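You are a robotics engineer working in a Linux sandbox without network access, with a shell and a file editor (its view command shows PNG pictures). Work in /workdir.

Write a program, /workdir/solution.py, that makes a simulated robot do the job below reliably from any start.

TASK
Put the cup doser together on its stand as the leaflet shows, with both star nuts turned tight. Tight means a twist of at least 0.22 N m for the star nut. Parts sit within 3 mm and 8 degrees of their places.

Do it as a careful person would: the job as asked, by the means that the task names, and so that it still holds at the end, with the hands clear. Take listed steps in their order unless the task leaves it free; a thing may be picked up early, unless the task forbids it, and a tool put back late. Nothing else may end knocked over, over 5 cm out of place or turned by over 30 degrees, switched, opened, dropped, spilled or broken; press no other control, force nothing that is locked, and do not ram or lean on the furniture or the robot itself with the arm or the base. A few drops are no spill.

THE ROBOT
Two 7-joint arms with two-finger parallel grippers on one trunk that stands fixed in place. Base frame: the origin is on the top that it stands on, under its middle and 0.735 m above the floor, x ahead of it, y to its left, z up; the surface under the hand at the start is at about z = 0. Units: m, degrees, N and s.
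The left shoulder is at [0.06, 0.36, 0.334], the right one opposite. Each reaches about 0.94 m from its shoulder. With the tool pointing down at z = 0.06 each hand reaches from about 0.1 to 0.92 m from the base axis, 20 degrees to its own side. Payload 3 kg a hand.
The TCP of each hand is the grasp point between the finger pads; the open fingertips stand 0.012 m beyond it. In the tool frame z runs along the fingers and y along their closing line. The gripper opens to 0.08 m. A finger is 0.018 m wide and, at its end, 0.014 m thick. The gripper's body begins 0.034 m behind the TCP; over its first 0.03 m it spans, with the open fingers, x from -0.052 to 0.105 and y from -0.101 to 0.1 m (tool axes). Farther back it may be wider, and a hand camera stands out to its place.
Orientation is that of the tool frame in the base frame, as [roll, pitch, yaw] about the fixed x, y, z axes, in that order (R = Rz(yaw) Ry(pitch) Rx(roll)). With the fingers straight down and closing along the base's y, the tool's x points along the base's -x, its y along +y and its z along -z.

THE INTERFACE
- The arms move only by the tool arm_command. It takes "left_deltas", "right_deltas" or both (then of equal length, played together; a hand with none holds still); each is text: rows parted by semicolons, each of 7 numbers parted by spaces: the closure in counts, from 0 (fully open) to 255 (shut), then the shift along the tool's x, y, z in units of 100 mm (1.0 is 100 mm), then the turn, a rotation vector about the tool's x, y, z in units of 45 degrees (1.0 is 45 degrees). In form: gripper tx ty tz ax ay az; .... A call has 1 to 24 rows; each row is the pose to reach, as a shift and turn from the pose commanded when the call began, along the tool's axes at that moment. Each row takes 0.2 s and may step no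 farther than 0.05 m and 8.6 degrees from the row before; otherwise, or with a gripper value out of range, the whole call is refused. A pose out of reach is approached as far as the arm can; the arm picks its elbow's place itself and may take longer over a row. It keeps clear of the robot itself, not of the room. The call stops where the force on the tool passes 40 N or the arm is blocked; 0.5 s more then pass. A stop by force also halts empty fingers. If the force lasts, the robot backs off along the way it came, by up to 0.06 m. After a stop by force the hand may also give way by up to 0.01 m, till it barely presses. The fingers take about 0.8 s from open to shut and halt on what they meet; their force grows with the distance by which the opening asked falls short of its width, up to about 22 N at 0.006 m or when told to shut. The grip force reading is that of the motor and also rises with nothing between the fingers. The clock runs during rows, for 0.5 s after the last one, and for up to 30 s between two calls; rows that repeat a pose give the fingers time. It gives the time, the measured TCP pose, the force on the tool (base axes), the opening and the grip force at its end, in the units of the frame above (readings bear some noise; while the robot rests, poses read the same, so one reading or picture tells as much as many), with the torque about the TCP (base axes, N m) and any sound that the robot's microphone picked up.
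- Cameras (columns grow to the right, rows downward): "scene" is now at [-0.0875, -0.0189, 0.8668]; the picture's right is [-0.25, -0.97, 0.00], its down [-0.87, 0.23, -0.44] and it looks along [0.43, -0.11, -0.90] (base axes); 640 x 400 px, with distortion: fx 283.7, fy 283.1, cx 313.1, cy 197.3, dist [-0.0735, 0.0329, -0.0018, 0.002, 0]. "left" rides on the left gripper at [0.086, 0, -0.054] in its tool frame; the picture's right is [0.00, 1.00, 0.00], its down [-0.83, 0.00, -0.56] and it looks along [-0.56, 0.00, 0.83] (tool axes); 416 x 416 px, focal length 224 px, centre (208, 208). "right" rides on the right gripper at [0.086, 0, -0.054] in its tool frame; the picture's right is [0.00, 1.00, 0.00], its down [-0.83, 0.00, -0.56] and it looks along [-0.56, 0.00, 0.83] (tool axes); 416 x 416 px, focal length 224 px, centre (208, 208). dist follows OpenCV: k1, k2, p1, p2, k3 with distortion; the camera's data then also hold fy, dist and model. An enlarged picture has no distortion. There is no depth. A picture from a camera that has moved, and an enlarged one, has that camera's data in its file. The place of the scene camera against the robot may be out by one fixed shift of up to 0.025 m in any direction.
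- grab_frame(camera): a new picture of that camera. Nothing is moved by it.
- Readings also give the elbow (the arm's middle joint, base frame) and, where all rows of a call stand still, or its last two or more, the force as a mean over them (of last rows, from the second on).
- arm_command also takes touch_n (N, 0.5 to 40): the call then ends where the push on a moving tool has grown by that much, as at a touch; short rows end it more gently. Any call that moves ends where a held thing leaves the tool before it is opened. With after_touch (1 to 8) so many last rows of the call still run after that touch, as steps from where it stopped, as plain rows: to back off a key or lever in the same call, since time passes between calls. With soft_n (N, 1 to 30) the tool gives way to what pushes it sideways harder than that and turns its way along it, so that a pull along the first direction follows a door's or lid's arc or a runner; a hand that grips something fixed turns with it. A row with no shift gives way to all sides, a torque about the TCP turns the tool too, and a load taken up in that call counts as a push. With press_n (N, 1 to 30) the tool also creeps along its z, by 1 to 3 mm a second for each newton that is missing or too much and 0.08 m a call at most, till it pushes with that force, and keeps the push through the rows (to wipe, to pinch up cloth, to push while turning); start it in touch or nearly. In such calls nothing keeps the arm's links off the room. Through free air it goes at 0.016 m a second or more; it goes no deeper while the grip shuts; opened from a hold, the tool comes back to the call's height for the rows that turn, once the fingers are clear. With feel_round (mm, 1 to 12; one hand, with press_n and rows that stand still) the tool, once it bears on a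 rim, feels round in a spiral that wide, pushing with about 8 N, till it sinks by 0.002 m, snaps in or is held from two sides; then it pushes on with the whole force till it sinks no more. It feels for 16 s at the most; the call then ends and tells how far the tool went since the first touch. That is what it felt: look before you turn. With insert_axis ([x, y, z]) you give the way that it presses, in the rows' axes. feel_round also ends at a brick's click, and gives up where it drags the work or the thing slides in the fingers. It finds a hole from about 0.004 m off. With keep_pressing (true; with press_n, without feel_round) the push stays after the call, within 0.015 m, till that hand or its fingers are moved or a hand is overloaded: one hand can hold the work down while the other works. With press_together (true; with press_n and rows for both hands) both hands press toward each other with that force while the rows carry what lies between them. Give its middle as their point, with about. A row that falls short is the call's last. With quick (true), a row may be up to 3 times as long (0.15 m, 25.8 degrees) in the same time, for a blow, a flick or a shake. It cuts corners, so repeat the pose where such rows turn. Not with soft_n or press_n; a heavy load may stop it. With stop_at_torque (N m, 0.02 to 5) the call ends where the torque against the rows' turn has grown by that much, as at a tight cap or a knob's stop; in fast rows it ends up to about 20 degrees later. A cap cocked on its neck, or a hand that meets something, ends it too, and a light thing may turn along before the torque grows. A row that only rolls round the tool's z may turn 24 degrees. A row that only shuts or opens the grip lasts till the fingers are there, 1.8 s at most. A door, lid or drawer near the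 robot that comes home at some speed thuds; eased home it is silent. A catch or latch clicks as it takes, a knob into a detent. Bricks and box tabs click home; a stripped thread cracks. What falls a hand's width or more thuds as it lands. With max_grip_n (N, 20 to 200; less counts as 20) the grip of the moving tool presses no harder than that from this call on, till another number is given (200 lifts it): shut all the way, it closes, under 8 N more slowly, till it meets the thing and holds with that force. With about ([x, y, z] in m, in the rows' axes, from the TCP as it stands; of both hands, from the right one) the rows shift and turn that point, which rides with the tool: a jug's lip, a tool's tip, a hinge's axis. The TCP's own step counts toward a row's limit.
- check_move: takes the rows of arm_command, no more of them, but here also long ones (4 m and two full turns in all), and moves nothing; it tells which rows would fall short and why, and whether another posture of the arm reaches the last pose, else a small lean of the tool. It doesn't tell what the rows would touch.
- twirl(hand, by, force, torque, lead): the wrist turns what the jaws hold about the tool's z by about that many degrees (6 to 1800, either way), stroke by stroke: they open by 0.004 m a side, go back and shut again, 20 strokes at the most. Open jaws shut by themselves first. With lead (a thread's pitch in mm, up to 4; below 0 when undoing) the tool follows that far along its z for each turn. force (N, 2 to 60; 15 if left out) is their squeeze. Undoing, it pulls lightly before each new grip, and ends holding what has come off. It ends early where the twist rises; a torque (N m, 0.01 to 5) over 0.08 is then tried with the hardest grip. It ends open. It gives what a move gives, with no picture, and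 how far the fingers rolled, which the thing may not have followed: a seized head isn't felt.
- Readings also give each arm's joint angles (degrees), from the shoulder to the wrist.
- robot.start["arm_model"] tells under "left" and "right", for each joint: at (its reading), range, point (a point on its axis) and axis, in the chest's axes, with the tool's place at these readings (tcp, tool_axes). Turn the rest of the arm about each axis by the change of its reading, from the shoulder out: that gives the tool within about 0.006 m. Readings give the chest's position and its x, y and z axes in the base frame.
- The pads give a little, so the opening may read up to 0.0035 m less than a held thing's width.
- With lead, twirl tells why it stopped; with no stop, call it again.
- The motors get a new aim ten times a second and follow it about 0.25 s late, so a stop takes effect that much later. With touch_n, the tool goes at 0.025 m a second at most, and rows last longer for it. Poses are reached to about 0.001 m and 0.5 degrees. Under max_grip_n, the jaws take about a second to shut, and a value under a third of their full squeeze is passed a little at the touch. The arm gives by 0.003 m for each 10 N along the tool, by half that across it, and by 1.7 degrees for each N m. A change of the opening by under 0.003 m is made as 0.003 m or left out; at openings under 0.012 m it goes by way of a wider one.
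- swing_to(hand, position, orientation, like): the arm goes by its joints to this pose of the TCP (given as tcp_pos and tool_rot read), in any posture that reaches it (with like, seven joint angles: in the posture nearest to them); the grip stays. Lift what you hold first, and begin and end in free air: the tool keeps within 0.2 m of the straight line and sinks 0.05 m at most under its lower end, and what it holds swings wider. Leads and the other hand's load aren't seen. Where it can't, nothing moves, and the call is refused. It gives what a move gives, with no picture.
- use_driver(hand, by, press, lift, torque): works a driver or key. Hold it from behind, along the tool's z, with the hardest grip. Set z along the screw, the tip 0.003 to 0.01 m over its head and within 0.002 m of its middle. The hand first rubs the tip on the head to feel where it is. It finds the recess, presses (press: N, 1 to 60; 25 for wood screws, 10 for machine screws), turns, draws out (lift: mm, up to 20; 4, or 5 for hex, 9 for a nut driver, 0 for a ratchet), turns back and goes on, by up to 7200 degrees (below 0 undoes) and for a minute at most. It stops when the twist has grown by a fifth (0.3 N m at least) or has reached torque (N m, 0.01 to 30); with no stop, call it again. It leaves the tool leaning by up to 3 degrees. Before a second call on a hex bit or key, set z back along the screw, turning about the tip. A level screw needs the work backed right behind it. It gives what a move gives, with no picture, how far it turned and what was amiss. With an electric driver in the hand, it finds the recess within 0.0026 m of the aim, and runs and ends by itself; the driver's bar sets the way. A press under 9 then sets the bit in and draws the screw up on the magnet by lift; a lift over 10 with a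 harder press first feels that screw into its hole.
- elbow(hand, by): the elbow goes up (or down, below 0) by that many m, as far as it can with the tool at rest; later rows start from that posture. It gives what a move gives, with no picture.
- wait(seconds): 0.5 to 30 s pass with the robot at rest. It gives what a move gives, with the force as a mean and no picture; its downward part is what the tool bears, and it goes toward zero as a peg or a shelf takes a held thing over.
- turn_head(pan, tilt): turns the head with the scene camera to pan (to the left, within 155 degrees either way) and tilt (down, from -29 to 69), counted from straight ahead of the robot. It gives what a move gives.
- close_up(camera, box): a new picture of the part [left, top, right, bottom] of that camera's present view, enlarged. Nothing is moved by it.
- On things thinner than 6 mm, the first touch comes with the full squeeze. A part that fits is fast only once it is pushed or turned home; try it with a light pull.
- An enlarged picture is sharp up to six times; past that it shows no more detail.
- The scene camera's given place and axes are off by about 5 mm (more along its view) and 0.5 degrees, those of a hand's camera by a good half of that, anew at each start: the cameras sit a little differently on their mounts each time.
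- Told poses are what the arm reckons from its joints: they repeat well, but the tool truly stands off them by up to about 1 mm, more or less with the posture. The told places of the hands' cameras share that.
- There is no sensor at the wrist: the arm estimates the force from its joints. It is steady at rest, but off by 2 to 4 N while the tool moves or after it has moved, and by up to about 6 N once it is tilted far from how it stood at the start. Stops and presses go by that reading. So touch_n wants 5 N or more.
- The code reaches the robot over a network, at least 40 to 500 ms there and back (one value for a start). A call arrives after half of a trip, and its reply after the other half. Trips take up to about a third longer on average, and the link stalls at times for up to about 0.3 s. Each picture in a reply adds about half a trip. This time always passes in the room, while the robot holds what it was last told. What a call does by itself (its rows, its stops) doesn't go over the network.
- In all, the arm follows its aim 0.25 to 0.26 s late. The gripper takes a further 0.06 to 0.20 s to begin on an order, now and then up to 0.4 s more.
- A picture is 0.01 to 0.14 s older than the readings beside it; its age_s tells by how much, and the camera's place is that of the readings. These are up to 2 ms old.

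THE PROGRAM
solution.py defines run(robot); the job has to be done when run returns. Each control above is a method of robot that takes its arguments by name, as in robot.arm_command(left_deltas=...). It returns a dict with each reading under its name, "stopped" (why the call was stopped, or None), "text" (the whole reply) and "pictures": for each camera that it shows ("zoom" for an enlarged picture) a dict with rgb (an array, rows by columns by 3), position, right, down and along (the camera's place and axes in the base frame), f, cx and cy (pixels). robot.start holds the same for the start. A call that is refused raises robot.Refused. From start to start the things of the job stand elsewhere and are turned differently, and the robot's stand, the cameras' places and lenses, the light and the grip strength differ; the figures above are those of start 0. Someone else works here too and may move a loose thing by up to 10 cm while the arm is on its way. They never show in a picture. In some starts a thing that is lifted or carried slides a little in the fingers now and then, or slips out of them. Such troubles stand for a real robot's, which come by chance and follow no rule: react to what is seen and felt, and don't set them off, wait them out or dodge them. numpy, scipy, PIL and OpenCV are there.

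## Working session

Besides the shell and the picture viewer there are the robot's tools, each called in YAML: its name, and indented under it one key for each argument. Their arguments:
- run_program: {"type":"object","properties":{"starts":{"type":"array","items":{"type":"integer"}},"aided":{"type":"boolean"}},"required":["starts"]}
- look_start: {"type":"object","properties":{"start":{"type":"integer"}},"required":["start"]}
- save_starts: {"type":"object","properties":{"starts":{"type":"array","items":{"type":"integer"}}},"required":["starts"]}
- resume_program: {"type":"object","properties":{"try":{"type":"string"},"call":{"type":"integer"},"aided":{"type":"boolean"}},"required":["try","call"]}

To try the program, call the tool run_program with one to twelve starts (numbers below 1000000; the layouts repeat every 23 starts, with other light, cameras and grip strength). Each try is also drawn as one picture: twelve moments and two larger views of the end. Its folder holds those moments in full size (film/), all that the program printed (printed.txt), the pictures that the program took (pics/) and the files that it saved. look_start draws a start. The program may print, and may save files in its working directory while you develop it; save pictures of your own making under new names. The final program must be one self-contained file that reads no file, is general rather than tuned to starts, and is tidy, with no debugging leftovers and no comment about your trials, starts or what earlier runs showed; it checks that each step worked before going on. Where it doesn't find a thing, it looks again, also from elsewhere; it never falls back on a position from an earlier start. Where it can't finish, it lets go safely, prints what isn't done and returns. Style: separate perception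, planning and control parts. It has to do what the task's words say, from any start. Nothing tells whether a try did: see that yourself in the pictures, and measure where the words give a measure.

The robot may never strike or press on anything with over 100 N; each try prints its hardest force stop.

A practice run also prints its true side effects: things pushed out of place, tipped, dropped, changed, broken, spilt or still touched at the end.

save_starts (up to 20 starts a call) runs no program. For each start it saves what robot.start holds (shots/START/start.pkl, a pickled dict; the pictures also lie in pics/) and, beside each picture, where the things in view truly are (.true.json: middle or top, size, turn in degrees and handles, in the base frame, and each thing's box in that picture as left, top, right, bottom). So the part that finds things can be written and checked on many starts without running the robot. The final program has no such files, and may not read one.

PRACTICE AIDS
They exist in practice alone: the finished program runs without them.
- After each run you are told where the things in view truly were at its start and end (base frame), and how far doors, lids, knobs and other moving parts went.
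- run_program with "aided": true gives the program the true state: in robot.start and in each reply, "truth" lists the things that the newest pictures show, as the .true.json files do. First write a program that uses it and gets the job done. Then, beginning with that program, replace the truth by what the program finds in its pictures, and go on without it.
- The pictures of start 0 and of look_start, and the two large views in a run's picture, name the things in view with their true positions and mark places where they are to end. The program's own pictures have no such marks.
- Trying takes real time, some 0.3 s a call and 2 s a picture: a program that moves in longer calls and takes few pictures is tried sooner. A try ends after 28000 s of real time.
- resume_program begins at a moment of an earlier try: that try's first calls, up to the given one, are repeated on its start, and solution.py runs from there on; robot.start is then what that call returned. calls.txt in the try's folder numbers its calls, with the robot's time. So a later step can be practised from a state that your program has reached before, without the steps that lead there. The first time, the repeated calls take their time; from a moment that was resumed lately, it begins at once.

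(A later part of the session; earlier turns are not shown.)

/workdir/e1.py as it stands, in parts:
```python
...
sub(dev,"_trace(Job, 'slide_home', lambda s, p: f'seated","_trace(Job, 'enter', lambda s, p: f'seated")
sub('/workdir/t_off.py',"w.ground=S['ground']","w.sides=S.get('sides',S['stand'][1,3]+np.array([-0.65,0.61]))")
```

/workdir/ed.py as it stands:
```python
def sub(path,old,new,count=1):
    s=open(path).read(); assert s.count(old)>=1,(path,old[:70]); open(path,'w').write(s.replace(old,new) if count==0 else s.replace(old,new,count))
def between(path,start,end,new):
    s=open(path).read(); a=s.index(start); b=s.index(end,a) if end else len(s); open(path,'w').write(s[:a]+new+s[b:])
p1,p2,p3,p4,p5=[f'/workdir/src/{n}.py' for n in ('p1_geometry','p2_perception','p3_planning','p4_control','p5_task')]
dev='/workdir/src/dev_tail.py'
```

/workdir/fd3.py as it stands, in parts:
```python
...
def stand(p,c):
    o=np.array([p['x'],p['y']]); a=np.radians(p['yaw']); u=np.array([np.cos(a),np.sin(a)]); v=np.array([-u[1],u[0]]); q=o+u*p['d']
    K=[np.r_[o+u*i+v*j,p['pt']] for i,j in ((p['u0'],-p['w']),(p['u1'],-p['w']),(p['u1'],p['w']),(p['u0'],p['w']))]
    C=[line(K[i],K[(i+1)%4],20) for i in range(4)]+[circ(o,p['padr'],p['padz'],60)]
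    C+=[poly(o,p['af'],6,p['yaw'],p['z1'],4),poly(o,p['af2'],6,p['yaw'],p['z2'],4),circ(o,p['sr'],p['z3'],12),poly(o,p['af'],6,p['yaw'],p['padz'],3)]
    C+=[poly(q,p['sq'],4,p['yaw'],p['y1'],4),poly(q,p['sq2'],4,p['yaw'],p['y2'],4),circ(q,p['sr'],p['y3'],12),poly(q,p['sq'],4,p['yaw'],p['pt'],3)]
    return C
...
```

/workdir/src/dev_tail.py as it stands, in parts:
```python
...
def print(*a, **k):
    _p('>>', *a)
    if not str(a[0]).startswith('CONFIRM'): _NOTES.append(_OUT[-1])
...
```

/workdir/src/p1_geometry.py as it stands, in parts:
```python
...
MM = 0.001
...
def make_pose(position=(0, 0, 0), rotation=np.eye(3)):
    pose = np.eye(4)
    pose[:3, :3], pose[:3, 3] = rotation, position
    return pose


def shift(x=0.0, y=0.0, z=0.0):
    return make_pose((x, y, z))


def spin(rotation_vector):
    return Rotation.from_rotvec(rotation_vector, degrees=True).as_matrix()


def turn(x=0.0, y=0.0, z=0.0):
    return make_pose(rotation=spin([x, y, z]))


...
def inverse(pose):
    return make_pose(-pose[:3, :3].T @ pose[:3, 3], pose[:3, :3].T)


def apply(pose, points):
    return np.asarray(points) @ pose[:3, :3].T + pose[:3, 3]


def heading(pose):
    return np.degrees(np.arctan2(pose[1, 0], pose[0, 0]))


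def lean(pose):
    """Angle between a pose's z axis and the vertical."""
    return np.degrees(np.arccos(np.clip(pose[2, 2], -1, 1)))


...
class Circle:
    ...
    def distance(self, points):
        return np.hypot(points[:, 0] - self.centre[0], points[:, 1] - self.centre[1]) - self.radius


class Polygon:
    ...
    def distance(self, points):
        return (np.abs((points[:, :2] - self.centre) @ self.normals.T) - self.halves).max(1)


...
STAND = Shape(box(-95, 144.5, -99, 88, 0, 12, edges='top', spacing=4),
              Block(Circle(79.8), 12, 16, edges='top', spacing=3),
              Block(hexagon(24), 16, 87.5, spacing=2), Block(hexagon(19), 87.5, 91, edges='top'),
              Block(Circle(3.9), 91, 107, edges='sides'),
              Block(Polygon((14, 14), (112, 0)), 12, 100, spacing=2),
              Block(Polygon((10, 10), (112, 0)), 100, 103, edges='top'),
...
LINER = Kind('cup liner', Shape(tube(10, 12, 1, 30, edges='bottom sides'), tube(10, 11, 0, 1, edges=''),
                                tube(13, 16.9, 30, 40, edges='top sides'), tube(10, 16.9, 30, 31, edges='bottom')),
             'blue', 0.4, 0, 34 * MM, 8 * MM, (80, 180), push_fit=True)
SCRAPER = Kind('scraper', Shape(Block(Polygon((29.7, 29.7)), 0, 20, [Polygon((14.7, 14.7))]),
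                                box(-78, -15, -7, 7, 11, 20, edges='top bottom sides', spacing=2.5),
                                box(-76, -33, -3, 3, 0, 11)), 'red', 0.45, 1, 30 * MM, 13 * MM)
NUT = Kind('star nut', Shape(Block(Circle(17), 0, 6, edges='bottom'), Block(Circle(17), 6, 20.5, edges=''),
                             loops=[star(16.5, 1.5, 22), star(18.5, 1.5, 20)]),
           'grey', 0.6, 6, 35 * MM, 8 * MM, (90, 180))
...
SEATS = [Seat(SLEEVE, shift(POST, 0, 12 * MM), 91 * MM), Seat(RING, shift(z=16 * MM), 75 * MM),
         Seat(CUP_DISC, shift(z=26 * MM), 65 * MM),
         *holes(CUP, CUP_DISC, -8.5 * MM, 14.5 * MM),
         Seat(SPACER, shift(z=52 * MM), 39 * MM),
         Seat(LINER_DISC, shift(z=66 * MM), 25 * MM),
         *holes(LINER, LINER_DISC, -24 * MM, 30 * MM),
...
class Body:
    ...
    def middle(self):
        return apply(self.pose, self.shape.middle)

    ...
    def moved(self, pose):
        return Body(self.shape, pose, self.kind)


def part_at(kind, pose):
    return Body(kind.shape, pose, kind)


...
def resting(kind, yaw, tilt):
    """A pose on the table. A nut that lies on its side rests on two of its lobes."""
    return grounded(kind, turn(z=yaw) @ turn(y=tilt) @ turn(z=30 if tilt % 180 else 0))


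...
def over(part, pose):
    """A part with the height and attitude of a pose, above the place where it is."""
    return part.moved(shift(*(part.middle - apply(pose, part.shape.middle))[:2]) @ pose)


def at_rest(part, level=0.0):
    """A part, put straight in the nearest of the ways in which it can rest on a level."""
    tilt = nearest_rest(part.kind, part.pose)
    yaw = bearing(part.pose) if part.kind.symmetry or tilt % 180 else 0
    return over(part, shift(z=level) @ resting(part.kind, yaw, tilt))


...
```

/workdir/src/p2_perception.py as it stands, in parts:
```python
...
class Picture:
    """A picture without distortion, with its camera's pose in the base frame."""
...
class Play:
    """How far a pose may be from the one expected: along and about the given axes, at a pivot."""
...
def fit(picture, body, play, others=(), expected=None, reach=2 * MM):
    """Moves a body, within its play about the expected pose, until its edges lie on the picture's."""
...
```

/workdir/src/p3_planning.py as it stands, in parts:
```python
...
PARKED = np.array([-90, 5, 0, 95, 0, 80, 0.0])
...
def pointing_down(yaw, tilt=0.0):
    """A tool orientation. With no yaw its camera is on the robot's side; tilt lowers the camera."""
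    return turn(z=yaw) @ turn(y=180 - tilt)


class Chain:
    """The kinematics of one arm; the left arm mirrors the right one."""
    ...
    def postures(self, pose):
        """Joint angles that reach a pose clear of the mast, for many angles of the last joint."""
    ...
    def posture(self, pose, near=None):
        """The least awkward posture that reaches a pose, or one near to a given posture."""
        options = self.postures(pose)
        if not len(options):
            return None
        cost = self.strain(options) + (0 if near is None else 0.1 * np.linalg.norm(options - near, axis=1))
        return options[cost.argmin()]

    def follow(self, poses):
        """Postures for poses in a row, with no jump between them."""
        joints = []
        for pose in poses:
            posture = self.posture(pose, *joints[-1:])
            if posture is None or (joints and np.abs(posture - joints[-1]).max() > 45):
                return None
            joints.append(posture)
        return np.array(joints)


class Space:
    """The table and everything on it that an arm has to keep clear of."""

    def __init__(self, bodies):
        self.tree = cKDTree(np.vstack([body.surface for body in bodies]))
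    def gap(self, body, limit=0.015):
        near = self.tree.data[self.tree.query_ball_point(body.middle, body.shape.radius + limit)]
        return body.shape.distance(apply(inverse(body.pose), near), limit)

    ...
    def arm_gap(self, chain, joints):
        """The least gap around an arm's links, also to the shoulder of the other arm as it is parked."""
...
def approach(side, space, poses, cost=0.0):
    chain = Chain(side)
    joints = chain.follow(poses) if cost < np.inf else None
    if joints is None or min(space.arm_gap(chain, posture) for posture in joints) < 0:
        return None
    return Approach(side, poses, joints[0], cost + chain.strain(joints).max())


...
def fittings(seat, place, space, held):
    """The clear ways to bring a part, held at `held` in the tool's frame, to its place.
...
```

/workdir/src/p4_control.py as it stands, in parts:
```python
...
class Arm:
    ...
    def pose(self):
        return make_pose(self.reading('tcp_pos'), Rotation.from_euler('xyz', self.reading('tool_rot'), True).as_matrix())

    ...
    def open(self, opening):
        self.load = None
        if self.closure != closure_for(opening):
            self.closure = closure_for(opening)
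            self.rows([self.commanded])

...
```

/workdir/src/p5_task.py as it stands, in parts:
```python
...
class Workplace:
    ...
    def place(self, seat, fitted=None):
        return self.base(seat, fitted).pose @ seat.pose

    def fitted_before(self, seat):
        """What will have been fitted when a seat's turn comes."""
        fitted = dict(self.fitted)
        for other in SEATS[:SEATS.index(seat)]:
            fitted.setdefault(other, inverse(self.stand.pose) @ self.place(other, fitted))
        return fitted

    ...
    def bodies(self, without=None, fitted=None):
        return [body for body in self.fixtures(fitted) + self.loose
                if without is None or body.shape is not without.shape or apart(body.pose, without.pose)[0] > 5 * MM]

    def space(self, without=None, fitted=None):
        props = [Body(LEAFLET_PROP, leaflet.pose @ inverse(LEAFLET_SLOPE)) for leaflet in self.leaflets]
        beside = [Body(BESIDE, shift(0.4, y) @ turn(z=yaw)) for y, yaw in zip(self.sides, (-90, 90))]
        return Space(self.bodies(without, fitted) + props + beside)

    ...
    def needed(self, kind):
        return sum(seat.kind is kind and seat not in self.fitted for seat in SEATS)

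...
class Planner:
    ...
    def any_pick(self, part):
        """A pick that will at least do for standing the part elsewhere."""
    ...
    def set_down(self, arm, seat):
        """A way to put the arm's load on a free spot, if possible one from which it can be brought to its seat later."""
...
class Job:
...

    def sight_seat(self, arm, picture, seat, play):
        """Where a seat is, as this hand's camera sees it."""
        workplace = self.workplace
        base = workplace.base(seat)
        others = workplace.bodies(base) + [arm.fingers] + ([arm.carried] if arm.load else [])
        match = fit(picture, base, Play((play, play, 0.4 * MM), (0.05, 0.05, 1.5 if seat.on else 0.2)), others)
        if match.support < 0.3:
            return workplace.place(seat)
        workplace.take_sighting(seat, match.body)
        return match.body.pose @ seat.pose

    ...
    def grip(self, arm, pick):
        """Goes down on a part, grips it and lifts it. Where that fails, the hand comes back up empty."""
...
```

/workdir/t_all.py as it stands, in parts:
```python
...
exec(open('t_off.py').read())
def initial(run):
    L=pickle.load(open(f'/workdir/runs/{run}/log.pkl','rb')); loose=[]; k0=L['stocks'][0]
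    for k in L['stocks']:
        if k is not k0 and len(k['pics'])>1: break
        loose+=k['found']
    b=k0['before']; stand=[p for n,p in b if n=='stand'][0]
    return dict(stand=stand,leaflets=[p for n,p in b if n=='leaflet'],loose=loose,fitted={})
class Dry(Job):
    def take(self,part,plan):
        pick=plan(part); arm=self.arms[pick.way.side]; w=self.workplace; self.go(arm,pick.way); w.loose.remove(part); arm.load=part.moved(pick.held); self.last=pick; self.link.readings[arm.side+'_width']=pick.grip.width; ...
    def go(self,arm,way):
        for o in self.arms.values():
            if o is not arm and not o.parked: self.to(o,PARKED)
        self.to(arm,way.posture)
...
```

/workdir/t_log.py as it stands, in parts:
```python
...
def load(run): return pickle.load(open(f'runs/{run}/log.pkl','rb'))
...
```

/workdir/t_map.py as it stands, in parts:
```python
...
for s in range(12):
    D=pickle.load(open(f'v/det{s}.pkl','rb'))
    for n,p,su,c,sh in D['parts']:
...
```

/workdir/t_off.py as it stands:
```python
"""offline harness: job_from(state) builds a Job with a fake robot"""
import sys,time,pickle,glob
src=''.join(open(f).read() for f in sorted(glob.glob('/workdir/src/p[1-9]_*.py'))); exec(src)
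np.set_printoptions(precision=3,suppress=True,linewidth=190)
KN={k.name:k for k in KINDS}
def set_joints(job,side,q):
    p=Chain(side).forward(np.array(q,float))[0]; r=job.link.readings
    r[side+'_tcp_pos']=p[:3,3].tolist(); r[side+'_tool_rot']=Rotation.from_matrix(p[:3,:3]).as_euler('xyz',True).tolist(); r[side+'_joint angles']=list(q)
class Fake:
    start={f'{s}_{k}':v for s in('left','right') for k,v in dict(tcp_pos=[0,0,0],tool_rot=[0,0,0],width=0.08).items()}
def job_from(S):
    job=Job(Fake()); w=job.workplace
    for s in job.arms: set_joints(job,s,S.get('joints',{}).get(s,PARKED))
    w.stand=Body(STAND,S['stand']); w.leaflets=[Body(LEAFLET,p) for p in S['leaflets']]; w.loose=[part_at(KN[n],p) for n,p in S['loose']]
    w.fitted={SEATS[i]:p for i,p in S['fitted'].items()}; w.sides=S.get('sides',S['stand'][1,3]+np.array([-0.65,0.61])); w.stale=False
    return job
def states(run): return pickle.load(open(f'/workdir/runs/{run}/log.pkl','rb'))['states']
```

```bash
cd /workdir && python3 - <<'E'
exec(open('/workdir/t_off.py').read())
import json
for s in range(12):
    d=pickle.load(open(f'v/det{s}.pkl','rb')); loose=[]
    need=lambda n: sum(m==n for m,_ in loose)<sum(x.kind.name==n for x in SEATS)
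    def add(n,pose):
        if need(n) and not any(np.hypot(*(p[:2,3]-pose[:2,3]))<0.035 for m,p in loose): loose.append((n,pose))
    try:
        L=pickle.load(open(f'runs/{"017" if s==8 else "020"}_start{s}/log.pkl','rb'))
        for n,p in L['stocks'][0]['found']: add(n,p)
    except Exception as e: print(s,e)
    for f in glob.glob(f'shots/{s}/pics/*.true.json') if s!=8 else []:
        J=json.load(open(f)); T=J if isinstance(J,list) else J.get('things',J)
        for t in T:
            n=t['name'].replace('leaf ','')
            if n in KN and n!='scraper': add(n,shift(*t['centre'][:2])@turn(z=t['yaw'] if KN[n].symmetry else 0))
    for p in sorted(d['parts'],key=lambda p:-p[2]): add(p[0],at_rest(part_at(KN[p[0]],p[1])).pose)
    st=make_pose(d['stand'][:3,3],spin([0,0,heading(d['stand'])]))
    print(s,len(loose),end='; ')
    pickle.dump(dict(stand=st,leaflets=d['leaf'],loose=loose,fitted={}),open(f'v/lay{s}.pkl','wb'))
E
sed -i "s/^def initial(run):/def initial(run):\n    if run.isdigit(): return pickle.load(open(f'\/workdir\/v\/lay{run}.pkl','rb'))/" t_all.py
(timeout 560 python3 t_all.py 0 1 2 3 4 5 > v/a.txt 2>&1 & timeout 560 python3 t_all.py 6 7 9 10 11 > v/b.txt 2>&1; wait); cat v/a.txt v/b.txt | cut -c1-200 | grep -v "reloc\|was found" ; cat v/a.txt v/b.txt | grep -c reloc;  cat v/a.txt v/b.txt | grep reloc | grep -v "tilt \(0\|10\) " | cut -c1-150
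```

```text
0 list index out of range
0 18; 1 20; 2 20; 3 20; 4 19; 5 20; 6 19; 7 20; 8 19; 9 19; 10 list index out of range
10 17; 11 list index out of range
11 19; 0 18 [ 0.379 -0.188]
   l3/25 l4/66 l3/41 l3/11 l3/6 r4/4 r3/4 r2/7 l5/12 r4/27 r3/7 r2/20 r3/19 r3/19 l5/18 l3/19 XXX l3/13 l3/7 XXX 42s
1 20 [ 0.381 -0.078]
   r4/26 l4/66 l7/41 l3/11 l3/5 l3/6 l3/5 l3/4 r5/12 l4/25 l3/6 l3/18 r4/19 r3/18 r3/19 r3/19 r4/20 r5/12 r5/6 l2/4 45s
2 20 [ 0.397 -0.096]
   r4/26 r2/65 r3/42 r3/11 r3/6 r3/4 r3/6 r3/5 r2/12 r3/25 r5/5 r3/19 r3/19 r3/19 l4/18 l4/19 l5/19 l15/13 l3/6 l3/5 48s
3 20 [0.348 0.068]
   r3/25 r2/66 r3/41 r3/11 l4/7 l4/5 l8/6 r4/4 r4/13 l4/25 l3/5 l3/18 r4/19 r3/19 r4/19 r7/19 r4/20 l17/11 r4/5 r3/8 69s
4 19 [0.398 0.002]
   l3/25 r5/65 r3/42 r3/11 r3/5 l4/5 l4/7 r18/5 r2/12 r2/25 r3/6 r5/19 l4/19 l3/18 l2/19 l2/19 XXX l5/11 l3/6 l4/4 46s
5 20 [0.402 0.113]
   l3/25 r3/65 r3/42 r3/11 l4/5 l3/5 r4/4 r4/4 r4/12 l5/25 l3/7 l3/18 l3/19 l3/19 r4/19 r3/19 r4/19 r11/15 r3/5 r3/4 63s
6 19 [0.393 0.005]
   l4/25 XXX l5/41 l3/12 l3/6 l3/5 l4/6 r2/4 r2/12 r13/25 l3/6 l3/18 l3/19 l3/19 r4/19 r6/19 r10/20 r3/11 r3/4 r3/5 43s
7 20 [0.387 0.099]
   l4/25 r5/65 r4/42 r4/11 l4/6 l3/5 l5/11 l7/6 r3/12 l4/25 l3/6 l3/19 l3/20 r4/19 r4/19 l2/20 l2/19 l3/15 l3/4 r5/5 51s
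9 19 [ 0.392 -0.186]
   l5/25 l3/65 l3/41 l3/11 l3/5 l3/6 l4/5 r4/6 r4/15 l2/25 r5/7 r3/20 r3/19 r3/19 r4/19 r4/21 XXX r11/13 r4/7 r13/7 41s
10 17 [ 0.369 -0.194]
   r4/28 l5/66 l3/42 l3/11 l3/6 l3/6 r4/4 r3/8 l5/12 l3/25 r6/8 r3/21 r3/19 r4/19 XXX XXX XXX r12/15 l5/7 l9/4 45s
11 19 [ 0.387 -0.198]
    the cup liner could not be stood where it can be fitted from [array([ 0.194, -0.462]), array([ 0.48 , -0.488])]
   l5/25 l3/66 l3/41 l3/11 l3/5 r4/4 r3/4 r3/7 r3/16 l2/25 r6/6 r3/20 r3/19 r3/19 XXX r1/22 r7/23 l4/11 l3/6 l3/4 186s
50
   reloc star nut [ 0.49  -0.283] left 12 tilt 17 q35 [  0. -21.] -> [ 0.36  -0.028] 2s
   reloc dosing cup [0.122 0.216] right 6 tilt 17 q35 [25.  0.] -> [0.27  0.002] 1s
   reloc dosing cup [0.593 0.1  ] right 8 tilt 17 q35 [ -0. -10.] -> [0.48  0.002] 2s
   reloc cup liner [ 0.238 -0.35 ] left 6 tilt 17 q35 [22.  2.] -> [ 0.21  -0.238] 1s
   reloc scraper [ 0.525 -0.023] left 20 tilt 24 q35 [ -2. -42.] -> [0.434 0.11 ] 2s
   reloc star nut [ 0.221 -0.398] left 8 tilt 24 q35 [24.  4.] -> [ 0.3   -0.308] 3s
   reloc cup liner [ 0.219 -0.39 ] left 7 tilt 24 q35 [26.  4.] -> [ 0.3   -0.326] 1s
   reloc cup liner [ 0.243 -0.551] right 9 tilt 17 q35 [-1. -6.] -> [ 0.36  -0.326] 2s
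   reloc star nut [0.178 0.263] right 12 tilt 17 q35 [30.  1.] -> [0.21  0.228] 3s
   reloc thrust ring [0.022 0.22 ] right 15 tilt 24 q35 [  1. -66.] -> [ 0.42  -0.162] 5s
   reloc dosing cup [0.237 0.5  ] left 10 tilt 30 q35 [-11.   0.] -> [0.33  0.258] 5s
   reloc dose spacer [ 0.002 -0.121] left 14 tilt 17 q35 [35. -3.] -> [ 0.18  -0.012] 6s
   reloc dosing cup [0.11  0.029] left 9 tilt 30 q35 [26. 40.] -> [0.15  0.042] 1s
   reloc dosing cup [0.3   0.432] right 6 tilt 17 q35 [13.  0.] -> [0.36  0.192] 2s
   reloc dose spacer [ 0.672 -0.252] right 6 tilt 17 q35 [ 3. 25.] -> [ 0.63  -0.288] 2s
   reloc thrust ring [0.271 0.396] right 7 tilt 17 q35 [18.  1.] -> [0.54  0.123] 3s
   reloc dosing cup [0.285 0.469] left 8 tilt 17 q35 [ 3. -1.] -> [0.36  0.303] 1s
   reloc dosing cup [0.202 0.537] left 10 tilt 30 q35 [ 2. -0.] -> [0.36  0.303] 5s
   reloc dosing cup [0.19 0.46] left 13 tilt 42 q35 [-33.   2.] -> [0.36  0.303] 2s
   reloc dosing cup [0.206 0.382] right 8 tilt 30 q35 [25.  8.] -> [0.36  0.195] 1s
   reloc liner disc [ 0.237 -0.43 ] left 9 tilt 24 q35 [22.  5.] -> [ 0.15  -0.075] 3s
   reloc dosing cup [0.202 0.413] right 14 tilt 30 q35 [22. 12.] -> [0.33  0.289] 5s
   reloc cup liner [ 0.154 -0.252] left 8 tilt 24 q35 [42.  1.] -> [ 0.3   -0.131] 2s
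   reloc cup liner [ 0.203 -0.326] left 9 tilt 24 q35 [29.  4.] -> [ 0.36  -0.034] 5s
   reloc dosing cup [ 0.085 -0.01 ] right 18 tilt 42 q35 [ 7. 45.] -> [ 0.21  -0.034] 3s
   reloc cup liner [ 0.194 -0.462] right 10 tilt 42 q35 [-22.  -2.] -> [ 0.36  -0.428] 2s
```

```bash
cd /workdir && grep -A14 "^11 " v/b.txt | cut -c1-150; cat > t_x.py <<'E'
exec(open('t_all.py').read().split("if __name__")[0])
S=initial('11'); job=job_from(S); w=job.workplace; seat=SEATS[14]; w.fitted=w.fitted_before(seat)
w.loose=[p for p in w.loose if p.kind in (LINER,NUT,SCRAPER) ]
print([(p.kind.name,p.middle[:2]) for p in w.loose]); print(w.place(seat)[:3,3],w.leaflets[0].pose[:3,3])
sp=w.space(); held=inverse(pointing_down(0))@shift(z=-0.044)
for c,poses in fittings(seat,w.place(seat),sp,held):
    print(round(c,1),round(heading(poses[0])),[ (a:=approach(s,sp,poses)) and round(a.cost,1) for s in('left','right')])
E
python3 t_x.py
```

```text
11 19 [ 0.387 -0.198]
   reloc dose spacer [ 0.238 -0.339] left 6 tilt 10 q35 [13.  1.] -> [ 0.21  -0.218] 5s
   reloc cup liner [ 0.477 -0.71 ] right 3 tilt 0 q35 [ 0. -0.] -> [ 0.48  -0.488] 22s
   reloc cup liner [ 0.48  -0.488] right 1 tilt 0 q35 [-0.  0.] -> [ 0.48  -0.488] 22s
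   reloc cup liner [ 0.48  -0.488] right 1 tilt 0 q35 [-0.  0.] -> [ 0.48  -0.488] 23s
   reloc cup liner [ 0.48  -0.488] right 1 tilt 0 q35 [-0.  0.] -> [ 0.48  -0.488] 22s
   reloc cup liner [ 0.48  -0.488] right 1 tilt 0 q35 [-0.  0.] -> [ 0.48  -0.488] 23s
   reloc cup liner [ 0.48  -0.488] right 1 tilt 0 q35 [-0.  0.] -> [ 0.48  -0.488] 23s
    the cup liner could not be stood where it can be fitted from [array([ 0.194, -0.462]), array([ 0.48 , -0.488])]
   reloc cup liner [ 0.194 -0.462] right 10 tilt 42 q35 [-22.  -2.] -> [ 0.36  -0.428] 2s
   l5/25 l3/66 l3/41 l3/11 l3/5 r4/4 r3/4 r3/7 r3/16 l2/25 r6/6 r3/20 r3/19 r3/19 XXX r1/22 r7/23 l4/11 l3/6 l3/4 186s
[('cup liner', array([ 0.194, -0.462])), ('cup liner', array([ 0.477, -0.71 ])), ('cup liner', array([ 0.661, -0.596])), ('cup liner', array([ 0.577, -0.552])), ('cup liner', array([ 0.593, -0.429])), ('scraper', array([0.581, 0.204])), ('star nut', array([ 0.13 , -0.065])), ('star nut', array([ 0.208, -0.094]))]
[ 0.386 -0.143  0.042] [ 0.573 -0.122  0.001]
15.4 91 [np.float64(0.5), None]
15.4 106 [np.float64(0.5), None]
15.4 121 [np.float64(0.6), None]
15.4 136 [np.float64(0.7), None]
25.4 -134 [np.float64(1.3), None]
16.3 -119 [np.float64(2.7), None]
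18.8 -104 [np.float64(6.0), None]
15.4 -89 [np.float64(2.5), None]
15.4 -74 [np.float64(1.5), None]
15.4 -59 [np.float64(1.2), None]
15.4 -44 [np.float64(1.1), None]
25.4 46 [np.float64(0.6), None]
16.3 61 [np.float64(0.5), None]
18.8 76 [np.float64(0.4), None]
```

```bash
cd /workdir && cat >> t_x.py <<'E'
c,poses=fittings(seat,w.place(seat),sp,held)[0]; ch=Chain('right')
for p in poses:
    q=ch.posture(p); print(p[:3,3],q, q is not None and sp.arm_gap(ch,q), len(ch.postures(p)))
E
python3 t_x.py | tail -3; python3 - <<'E'
exec(open('/workdir/t_off.py').read())
ch=Chain('right')
for z in (0.04,0.08,0.12,0.19):
    print(z,[ (r,(q:=ch.posture(shift(0.06+r*0.8,-0.36+r*0.6,z)@pointing_down(0))) is not None and q[[2,3,4]].round().tolist()) for r in (0.3,0.33,0.36,0.39,0.42,0.45)])
E
```

```text
[ 0.386 -0.143  0.189] [-19.681 -20.769  57.116 155.445  27.847  39.606 103.   ] 0.09957845547221576 45
[ 0.386 -0.143  0.119] [-54.798 -11.747  94.236 156.535  28.365  25.301 103.   ] 0.10416878952662913 86
[ 0.386 -0.143  0.088] [ 92.143  11.241 -52.337 156.113  28.161  19.085 103.   ] 0.1127892298599056 44
0.04 [(0.3, [-17.0, 166.0, 57.0]), (0.33, [0.0, 166.0, -0.0]), (0.36, [0.0, 161.0, -0.0]), (0.39, [0.0, 156.0, -0.0]), (0.42, [0.0, 151.0, -0.0]), (0.45, [0.0, 145.0, -0.0])]
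0.08 [(0.3, [96.0, 167.0, 66.0]), (0.33, [2.0, 168.0, -0.0]), (0.36, [1.0, 163.0, -0.0]), (0.39, [0.0, 158.0, -0.0]), (0.42, [0.0, 152.0, -0.0]), (0.45, [0.0, 147.0, -0.0])]
0.12 [(0.3, [55.0, 172.0, 40.0]), (0.33, [-0.0, 169.0, -0.0]), (0.36, [-1.0, 164.0, -0.0]), (0.39, [-8.0, 158.0, -0.0]), (0.42, [1.0, 153.0, -0.0]), (0.45, [1.0, 147.0, -0.0])]
0.19 [(0.3, [23.0, 172.0, 19.0]), (0.33, [-0.0, 167.0, -0.0]), (0.36, [-0.0, 162.0, -0.0]), (0.39, [-0.0, 157.0, -0.0]), (0.42, [-1.0, 152.0, -0.0]), (0.45, [-2.0, 146.0, -0.0])]
```

```bash
cd /workdir && python3 - <<'E'
from ed import *
sub(p3,'''        """Postures for poses in a row, with no jump between them."""
        joints = []
        for pose in poses:
            posture = self.posture(pose, *joints[-1:])
            if posture is None or (joints and np.abs(posture - joints[-1]).max() > 45):
                return None
            joints.append(posture)
        return np.array(joints)''','''        """Postures for poses in a row, with no jump between them."""
        joints = []
        for pose in poses:
            posture = self.posture(pose, *joints[-1:])
            if posture is None or (joints and self.jump(joints[-1], posture) > 45):
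                return None
            joints.append(posture)
        return np.array(joints)

    @staticmethod
    def jump(a, b):
        """The greatest turn of the upper arm, or of a joint beyond it, between two postures."""
        upper = Rotation.from_euler('ZYZ', [a[:3], b[:3]], degrees=True)
        return max(np.degrees((upper[0].inv() * upper[1]).magnitude()), *np.abs(b - a)[3:])''')
E
python3 t_x.py | tail -17 | head -14
cat > t_lie.py <<'E'
"""feasibility of taking lying parts around the stand"""
exec(open('t_all.py').read().split("if __name__")[0])
S=initial(sys.argv[1]); job=job_from(S); job.__class__=Dry; w=job.workplace; kind=KN[sys.argv[2]]; seat=SEATS[int(sys.argv[3])]; w.fitted=w.fitted_before(seat)
w.loose=[p for p in w.loose if w.needed(p.kind)][1:]; base=list(w.loose); rng=np.random.default_rng(0); n=0
cases=[((0.49,0.067),-100,99)] if sys.argv[1]=='3' else []
while len(cases)<int(sys.argv[4]):
    xy=w.stand.middle[:2]+rng.uniform((-0.25,-0.35),(0.22,0.35)); yaw=rng.uniform(0,360); tilt=kind.tumbles[0] if rng.random()<0.85 else kind.tumbles[-1]
    p=part_at(kind,shift(*xy)@resting(kind,yaw,tilt))
    if 0<w.space().gap(p,0.1)<(0.012 if len(cases)%2 else 0.1) and (STAND.blocks[0].outline.distance(apply(inverse(w.stand.pose),p.surface)).min()>0): cases.append((p.middle[:2],yaw,tilt))
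for xy,yaw,tilt in cases:
    p=over(part_at(kind,shift(*xy)),resting(kind,yaw,tilt)); w.loose=base+[p]; t=time.time(); out=[]
    for s in job.arms: set_joints(job,s,PARKED); job.arms[s].load=None
    for k in range(5):
        if lean(p.pose)<45: break
        pick=job.planner.any_pick(p)
        if not pick: out.append('NOGRIP'); break
        arm=job.take(p,lambda _:pick); way=job.planner.set_down(arm,seat)
        if not way: out.append('NOSPOT'); break
        job.go(arm,way); rel=arm.load.moved(way.poses[-1]@arm.load.pose); p=at_rest(rel); w.loose.append(p); arm.load=None
        out.append(f'{arm.side[0]} c{pick.cost:.0f} w{pick.grip.width*1000:.0f} tilt{180-lean(pick.grip.poses[-1]):.0f} -> {p.middle[:2].round(2)} c{way.cost:.0f} tilt{180-lean(way.poses[-1]):.0f} lean{lean(rel.pose):.0f} |')
    print(np.round(xy,2),round(yaw),tilt,' '.join(out),f'{time.time()-t:.0f}s',flush=True)
E
(timeout 500 python3 t_lie.py 3 "dosing cup" 6 14 > v/a.txt 2>&1 & timeout 500 python3 t_lie.py 5 "cup liner" 13 14 > v/b.txt 2>&1; wait); cat v/a.txt v/b.txt | cut -c1-220
```

```text
15.4 91 [np.float64(0.5), np.float64(5.7)]
15.4 106 [np.float64(0.5), np.float64(5.5)]
15.4 121 [np.float64(0.6), np.float64(2.8)]
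15.4 136 [np.float64(0.7), np.float64(2.7)]
25.4 -134 [np.float64(1.3), np.float64(2.1)]
16.3 -119 [np.float64(2.7), np.float64(2.1)]
18.8 -104 [np.float64(6.0), np.float64(2.0)]
15.4 -89 [np.float64(2.5), np.float64(2.0)]
15.4 -74 [np.float64(1.5), np.float64(2.1)]
15.4 -59 [np.float64(1.2), np.float64(2.2)]
15.4 -44 [np.float64(1.1), np.float64(2.3)]
25.4 46 [np.float64(0.6), np.float64(2.8)]
16.3 61 [np.float64(0.5), np.float64(4.8)]
18.8 76 [np.float64(0.4), np.float64(4.5)]
[0.49 0.07] -100 99 l c63 w38 tilt0 -> [0.4  0.24] c4 tilt0 lean99 | l c14 w30 tilt24 -> [0.39 0.26] c4 tilt66 lean9 | 8s
[0.46 0.32] 218 99 r c11 w30 tilt30 -> [0.36 0.26] c7 tilt63 lean6 | 1s
[0.36 0.33] 294 99 r c11 w30 tilt30 -> [0.36 0.26] c7 tilt63 lean6 | 1s
[ 0.49 -0.3 ] 263 99 r c56 w30 tilt0 -> [ 0.42 -0.18] c3 tilt0 lean99 | r c11 w30 tilt24 -> [ 0.39 -0.16] c4 tilt66 lean9 | 4s
[0.49 0.09] 108 99 r c67 w38 tilt0 -> [0.37 0.25] c3 tilt0 lean99 | r c15 w30 tilt24 -> [0.36 0.26] c12 tilt66 lean9 | 6s
[ 0.1  -0.24] 241 99 l c62 w30 tilt30 -> [ 0.28 -0.19] c4 tilt30 lean99 | l c11 w30 tilt24 -> [ 0.27 -0.16] c3 tilt66 lean9 | 49s
[0.14 0.2 ] 189 99 r c58 w38 tilt0 -> [0.29 0.24] c3 tilt0 lean99 | r c13 w30 tilt24 -> [0.3  0.26] c9 tilt66 lean9 | 7s
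[0.14 0.26] 283 99 NOGRIP 0s
[ 0.49 -0.25] 121 99 l c35 w30 tilt17 -> [ 0.42 -0.16] c4 tilt64 lean18 | 3s
[0.5  0.13] 345 99 l c57 w30 tilt0 -> [0.4  0.24] c4 tilt0 lean99 | l c14 w30 tilt24 -> [0.39 0.26] c4 tilt66 lean9 | 4s
[0.3  0.34] 16 99 l c26 w30 tilt24 -> [0.36 0.26] c3 tilt66 lean9 | 3s
[0.13 0.17] 99 99 r c54 w30 tilt0 -> [0.28 0.27] c3 tilt0 lean99 | l c17 w30 tilt42 -> [0.33 0.26] c3 tilt42 lean15 | 12s
[ 0.55 -0.23] 311 99 r c31 w30 tilt24 -> [ 0.45 -0.16] c5 tilt66 lean9 | 3s
[ 0.46 -0.09] 97 180 r c59 w30 tilt24 -> [ 0.42 -0.14] c11 tilt57 lean99 | l c18 w30 tilt24 -> [ 0.42 -0.16] c4 tilt66 lean9 | 19s
[ 0.47 -0.07] 15 80 r c34 w24 tilt17 -> [ 0.45 -0.11] c3 tilt48 lean15 | 3s
[ 0.51 -0.05] 97 180 r c55 w24 tilt30 -> [ 0.48 -0.1 ] c9 tilt57 lean93 | l c8 w34 tilt10 -> [ 0.45 -0.12] c4 tilt64 lean6 | 17s
[0.56 0.1 ] 124 180 l c75 w24 tilt30 -> [0.43 0.29] c4 tilt54 lean96 | l c16 w34 tilt0 -> [0.42 0.3 ] c3 tilt65 lean15 | 12s
[0.17 0.28] 352 80 r c8 w34 tilt24 -> [0.33 0.33] c6 tilt56 lean0 | 4s
[ 0.29 -0.15] 242 80 l c11 w34 tilt17 -> [ 0.33 -0.12] c4 tilt63 lean0 | 3s
[0.57 0.06] 329 80 l c60 w24 tilt17 -> [0.44 0.32] c3 tilt16 lean81 | l c8 w34 tilt10 -> [0.42 0.3 ] c3 tilt64 lean6 | 4s
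[ 0.59 -0.16] 26 80 r c47 w24 tilt0 -> [ 0.53 -0.11] c3 tilt1 lean81 | r c12 w34 tilt24 -> [ 0.51 -0.11] c5 tilt44 lean12 | 6s
[ 0.46 -0.06] 256 80 r c8 w34 tilt10 -> [ 0.45 -0.12] c4 tilt64 lean6 | 1s
[0.4 0.3] 33 80 l c7 w34 tilt17 -> [0.42 0.3 ] c3 tilt63 lean0 | 2s
[0.24 0.3 ] 176 180 r c54 w24 tilt30 -> [0.41 0.34] c7 tilt57 lean93 | l c7 w34 tilt17 -> [0.42 0.3 ] c3 tilt63 lean0 | 12s
[0.24 0.39] 288 80 l c55 w40 tilt42 -> [0.38 0.29] c6 tilt0 lean83 | r c11 w34 tilt0 -> [0.39 0.37] c5 tilt65 lean15 | 4s
[ 0.34 -0.26] 268 180 r c58 w24 tilt30 -> [ 0.38 -0.1 ] c4 tilt57 lean93 | r c9 w34 tilt0 -> [ 0.39 -0.11] c3 tilt65 lean15 | 11s
[0.21 0.23] 296 180 r c53 w24 tilt30 -> [0.41 0.34] c7 tilt57 lean93 | l c7 w34 tilt17 -> [0.42 0.3 ] c3 tilt63 lean0 | 11s
[0.55 0.25] 106 80 l c54 w40 tilt10 -> [0.47 0.31] c2 tilt1 lean80 | l c6 w34 tilt10 -> [0.45 0.3 ] c3 tilt64 lean6 | 2s
```

```bash
cd /workdir && cat > t_empty.py <<'E'
exec(open('t_off.py').read())
import re
for run in sys.argv[1:]:
    L=pickle.load(open(f'runs/{run}/log.pkl','rb')); T=open(f'runs/{run}/dev.txt').read().split('\n'); ST=L['states']; out=[]
    for i,l in enumerate(T):
        if 'HEIGHT' in l and 'sight_seat' in T[i-1]:
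            n=int(l[1:l.index(']')]); pi=int(T[i-1].split()[2][1:]); later=[k for k in ST if k>=n]
            if not later: continue
            S=ST[min(later)]; job=job_from(S); w=job.workplace; p=L['pics'][pi]; pic=Picture(cv2.imdecode(p['jpg'],1),p['pose'],p['focal'],p['centre'])
            arm=job.arms[p['cam']]; arm.look=lambda *a:pic; job.link.readings[p['cam']+'_width']=0.04
            res=[]
            for k in (S['seat']-1,S['seat']):
                seat=SEATS[k]; place=job.sight_seat(arm,pic,seat,1*MM); expected=part_at(seat.kind,place); others=w.bodies(expected)+[arm.fingers]
                starts=[shift(z=z)@place@turn(z=t) for z in np.arange(0,seat.depth+0.004,0.004) for t in (range(0,60,15) if seat.kind is NUT else [0])]
                m=max((fit(pic,expected.moved(s),Play((0.4*MM,0.4*MM,0.01),(0.5,0.5,10)),others) for s in starts),key=lambda m:m.support)
                res.append(f'{seat.kind.name[-6:]} {m.support:.2f}/{m.colour:.2f}/{m.shown:.1f} h{(m.body.pose[2,3]-place[2,3])*1000:.0f}')
            print(' there:',res[0],'   empty:',res[1])
E
python3 t_empty.py 021_start0 > v/a.txt & python3 t_empty.py 020_start7 > v/b.txt; wait; paste v/a.txt v/b.txt | cut -c1-170
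```

```text
 there: sleeve 0.61/0.16/0.9 h1    empty: t ring 0.22/0.00/0.7 h2	 there: sleeve 0.82/0.10/0.9 h1    empty: t ring 0.16/0.00/0.5 h56
 there: t ring 0.72/0.44/0.5 h-1    empty: p disc 0.19/0.93/0.9 h0	 there: t ring 0.72/0.37/0.4 h-2    empty: p disc 0.17/0.95/0.9 h2
 there: p disc 0.70/0.99/0.9 h-0    empty: ng cup 0.58/0.04/0.4 h-17	 there: p disc 0.68/0.99/0.8 h-0    empty: ng cup 0.42/0.00/0.4 h-16
 there: ng cup 0.60/0.42/0.9 h-0    empty: ng cup 0.22/0.00/0.9 h4	 there: ng cup 0.54/0.28/0.7 h-1    empty: ng cup 0.22/0.04/0.9 h4
 there: ng cup 0.66/0.70/0.9 h1    empty: ng cup 0.17/0.14/0.9 h9	 there: ng cup 0.65/0.64/0.7 h-1    empty: ng cup 0.21/0.22/0.4 h-8
 there: ng cup 0.52/0.32/0.5 h-2    empty: ng cup 0.23/0.00/0.8 h-1	 there: ng cup 0.64/0.24/0.7 h-2    empty: ng cup 0.23/0.00/0.4 h-2
 there: ng cup 0.56/0.33/0.8 h-3    empty: ng cup 0.18/0.00/0.4 h-8	 there: ng cup 0.68/0.48/0.5 h-2    empty: ng cup 0.22/0.03/0.9 h7
 there: ng cup 0.63/0.63/0.7 h-2    empty: ng cup 0.22/0.01/0.9 h6	 there: ng cup 0.71/0.64/0.4 h-2    empty: ng cup 0.23/0.04/0.9 h6
 there: ng cup 0.61/0.59/0.7 h-2    empty: spacer 0.64/0.03/0.5 h-10	 there: ng cup 0.59/0.63/0.8 h-1    empty: spacer 0.41/0.00/0.6 h-0
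 there: spacer 0.77/0.71/0.6 h-1    empty: r disc 0.16/0.70/1.0 h-2	 there: spacer 0.78/0.64/0.6 h-2    empty: r disc 0.15/0.70/1.0 h-3
 there: r disc 0.80/0.92/1.0 h0    empty:  liner 0.12/0.00/1.0 h9	 there: r disc 0.77/0.90/1.0 h1    empty:  liner 0.21/0.00/1.0 h30
 there:  liner 0.74/0.78/0.9 h0    empty:  liner 0.16/0.00/1.0 h30	 there:  liner 0.76/0.61/0.7 h-1    empty:  liner 0.18/0.00/0.9 h0
 there:  liner 0.69/0.75/0.8 h-0    empty:  liner 0.16/0.00/0.9 h3	 there:  liner 0.79/0.74/0.9 h0    empty:  liner 0.23/0.00/0.8 h-6
 there:  liner 0.71/0.79/0.8 h-1    empty:  liner 0.18/0.00/1.0 h30	 there:  liner 0.74/0.81/0.9 h0    empty:  liner 0.22/0.00/0.7 h-1
 there:  liner 0.75/0.62/0.9 h1    empty:  liner 0.19/0.00/1.0 h29	 there:  liner 0.72/0.81/0.9 h1    empty:  liner 0.17/0.00/0.9 h4
 there:  liner 0.70/0.79/0.7 h-2    empty:  liner 0.20/0.00/0.7 h-1	 there:  liner 0.80/0.67/0.9 h-0    empty:  liner 0.21/0.00/0.7 h-2
 there:  liner 0.72/0.80/0.8 h-1    empty: craper 0.22/0.00/0.8 h-2	 there:  liner 0.78/0.78/0.8 h-1    empty: craper 0.19/0.00/1.0 h4
 there: craper 0.70/0.74/0.9 h1    empty: ar nut 0.25/0.84/0.8 h-2	 there: craper 0.71/0.67/0.9 h1    empty: ar nut 0.34/0.77/0.8 h-2
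 there: ar nut 0.61/0.96/1.0 h-0    empty: ar nut 0.10/0.10/0.9 h4	
```

```bash
cd /workdir && ls && wc -l src/* && cat build.sh
```

```text
build.sh
devlib.py
dump.py
e1.py
ed.py
exp1.py
exp2.py
exp3.py
exp4.py
exp5_tail.py
fd2.py
fd3.py
fd4.py
fd5.py
fitdims.py
kin.py
meas.py
mont.py
par.pkl
pics
rep.py
resume.pkl
resume.py
runs
shots
solution.py
src
src_021
start0
t_all.py
t_body.py
t_body2.py
t_body3.py
t_body4.py
t_body5.py
t_cal.py
t_chk.py
t_cup.py
t_det.py
t_empty.py
t_feas.py
t_feas2.py
t_feas3.py
t_flip.py
t_ins.py
t_ins2.py
t_lie.py
t_log.py
t_map.py
t_nut.py
t_off.py
t_parts.py
t_plan.py
t_rel.py
t_sides.py
t_stand.py
t_std.py
t_stud.py
t_top.py
t_track.py
t_track2.py
t_x.py
v
   129 src/dev_tail.py
   431 src/p1_geometry.py
   361 src/p2_perception.py
   370 src/p3_planning.py
   303 src/p4_control.py
   751 src/p5_task.py
  2345 total
#!/bin/bash
cd /workdir; cat src/p[1-9]_*.py > solution.py; [ "$1" = final ] || cat src/dev_tail.py >> solution.py; python3 -c "import solution" && wc -l solution.py
```

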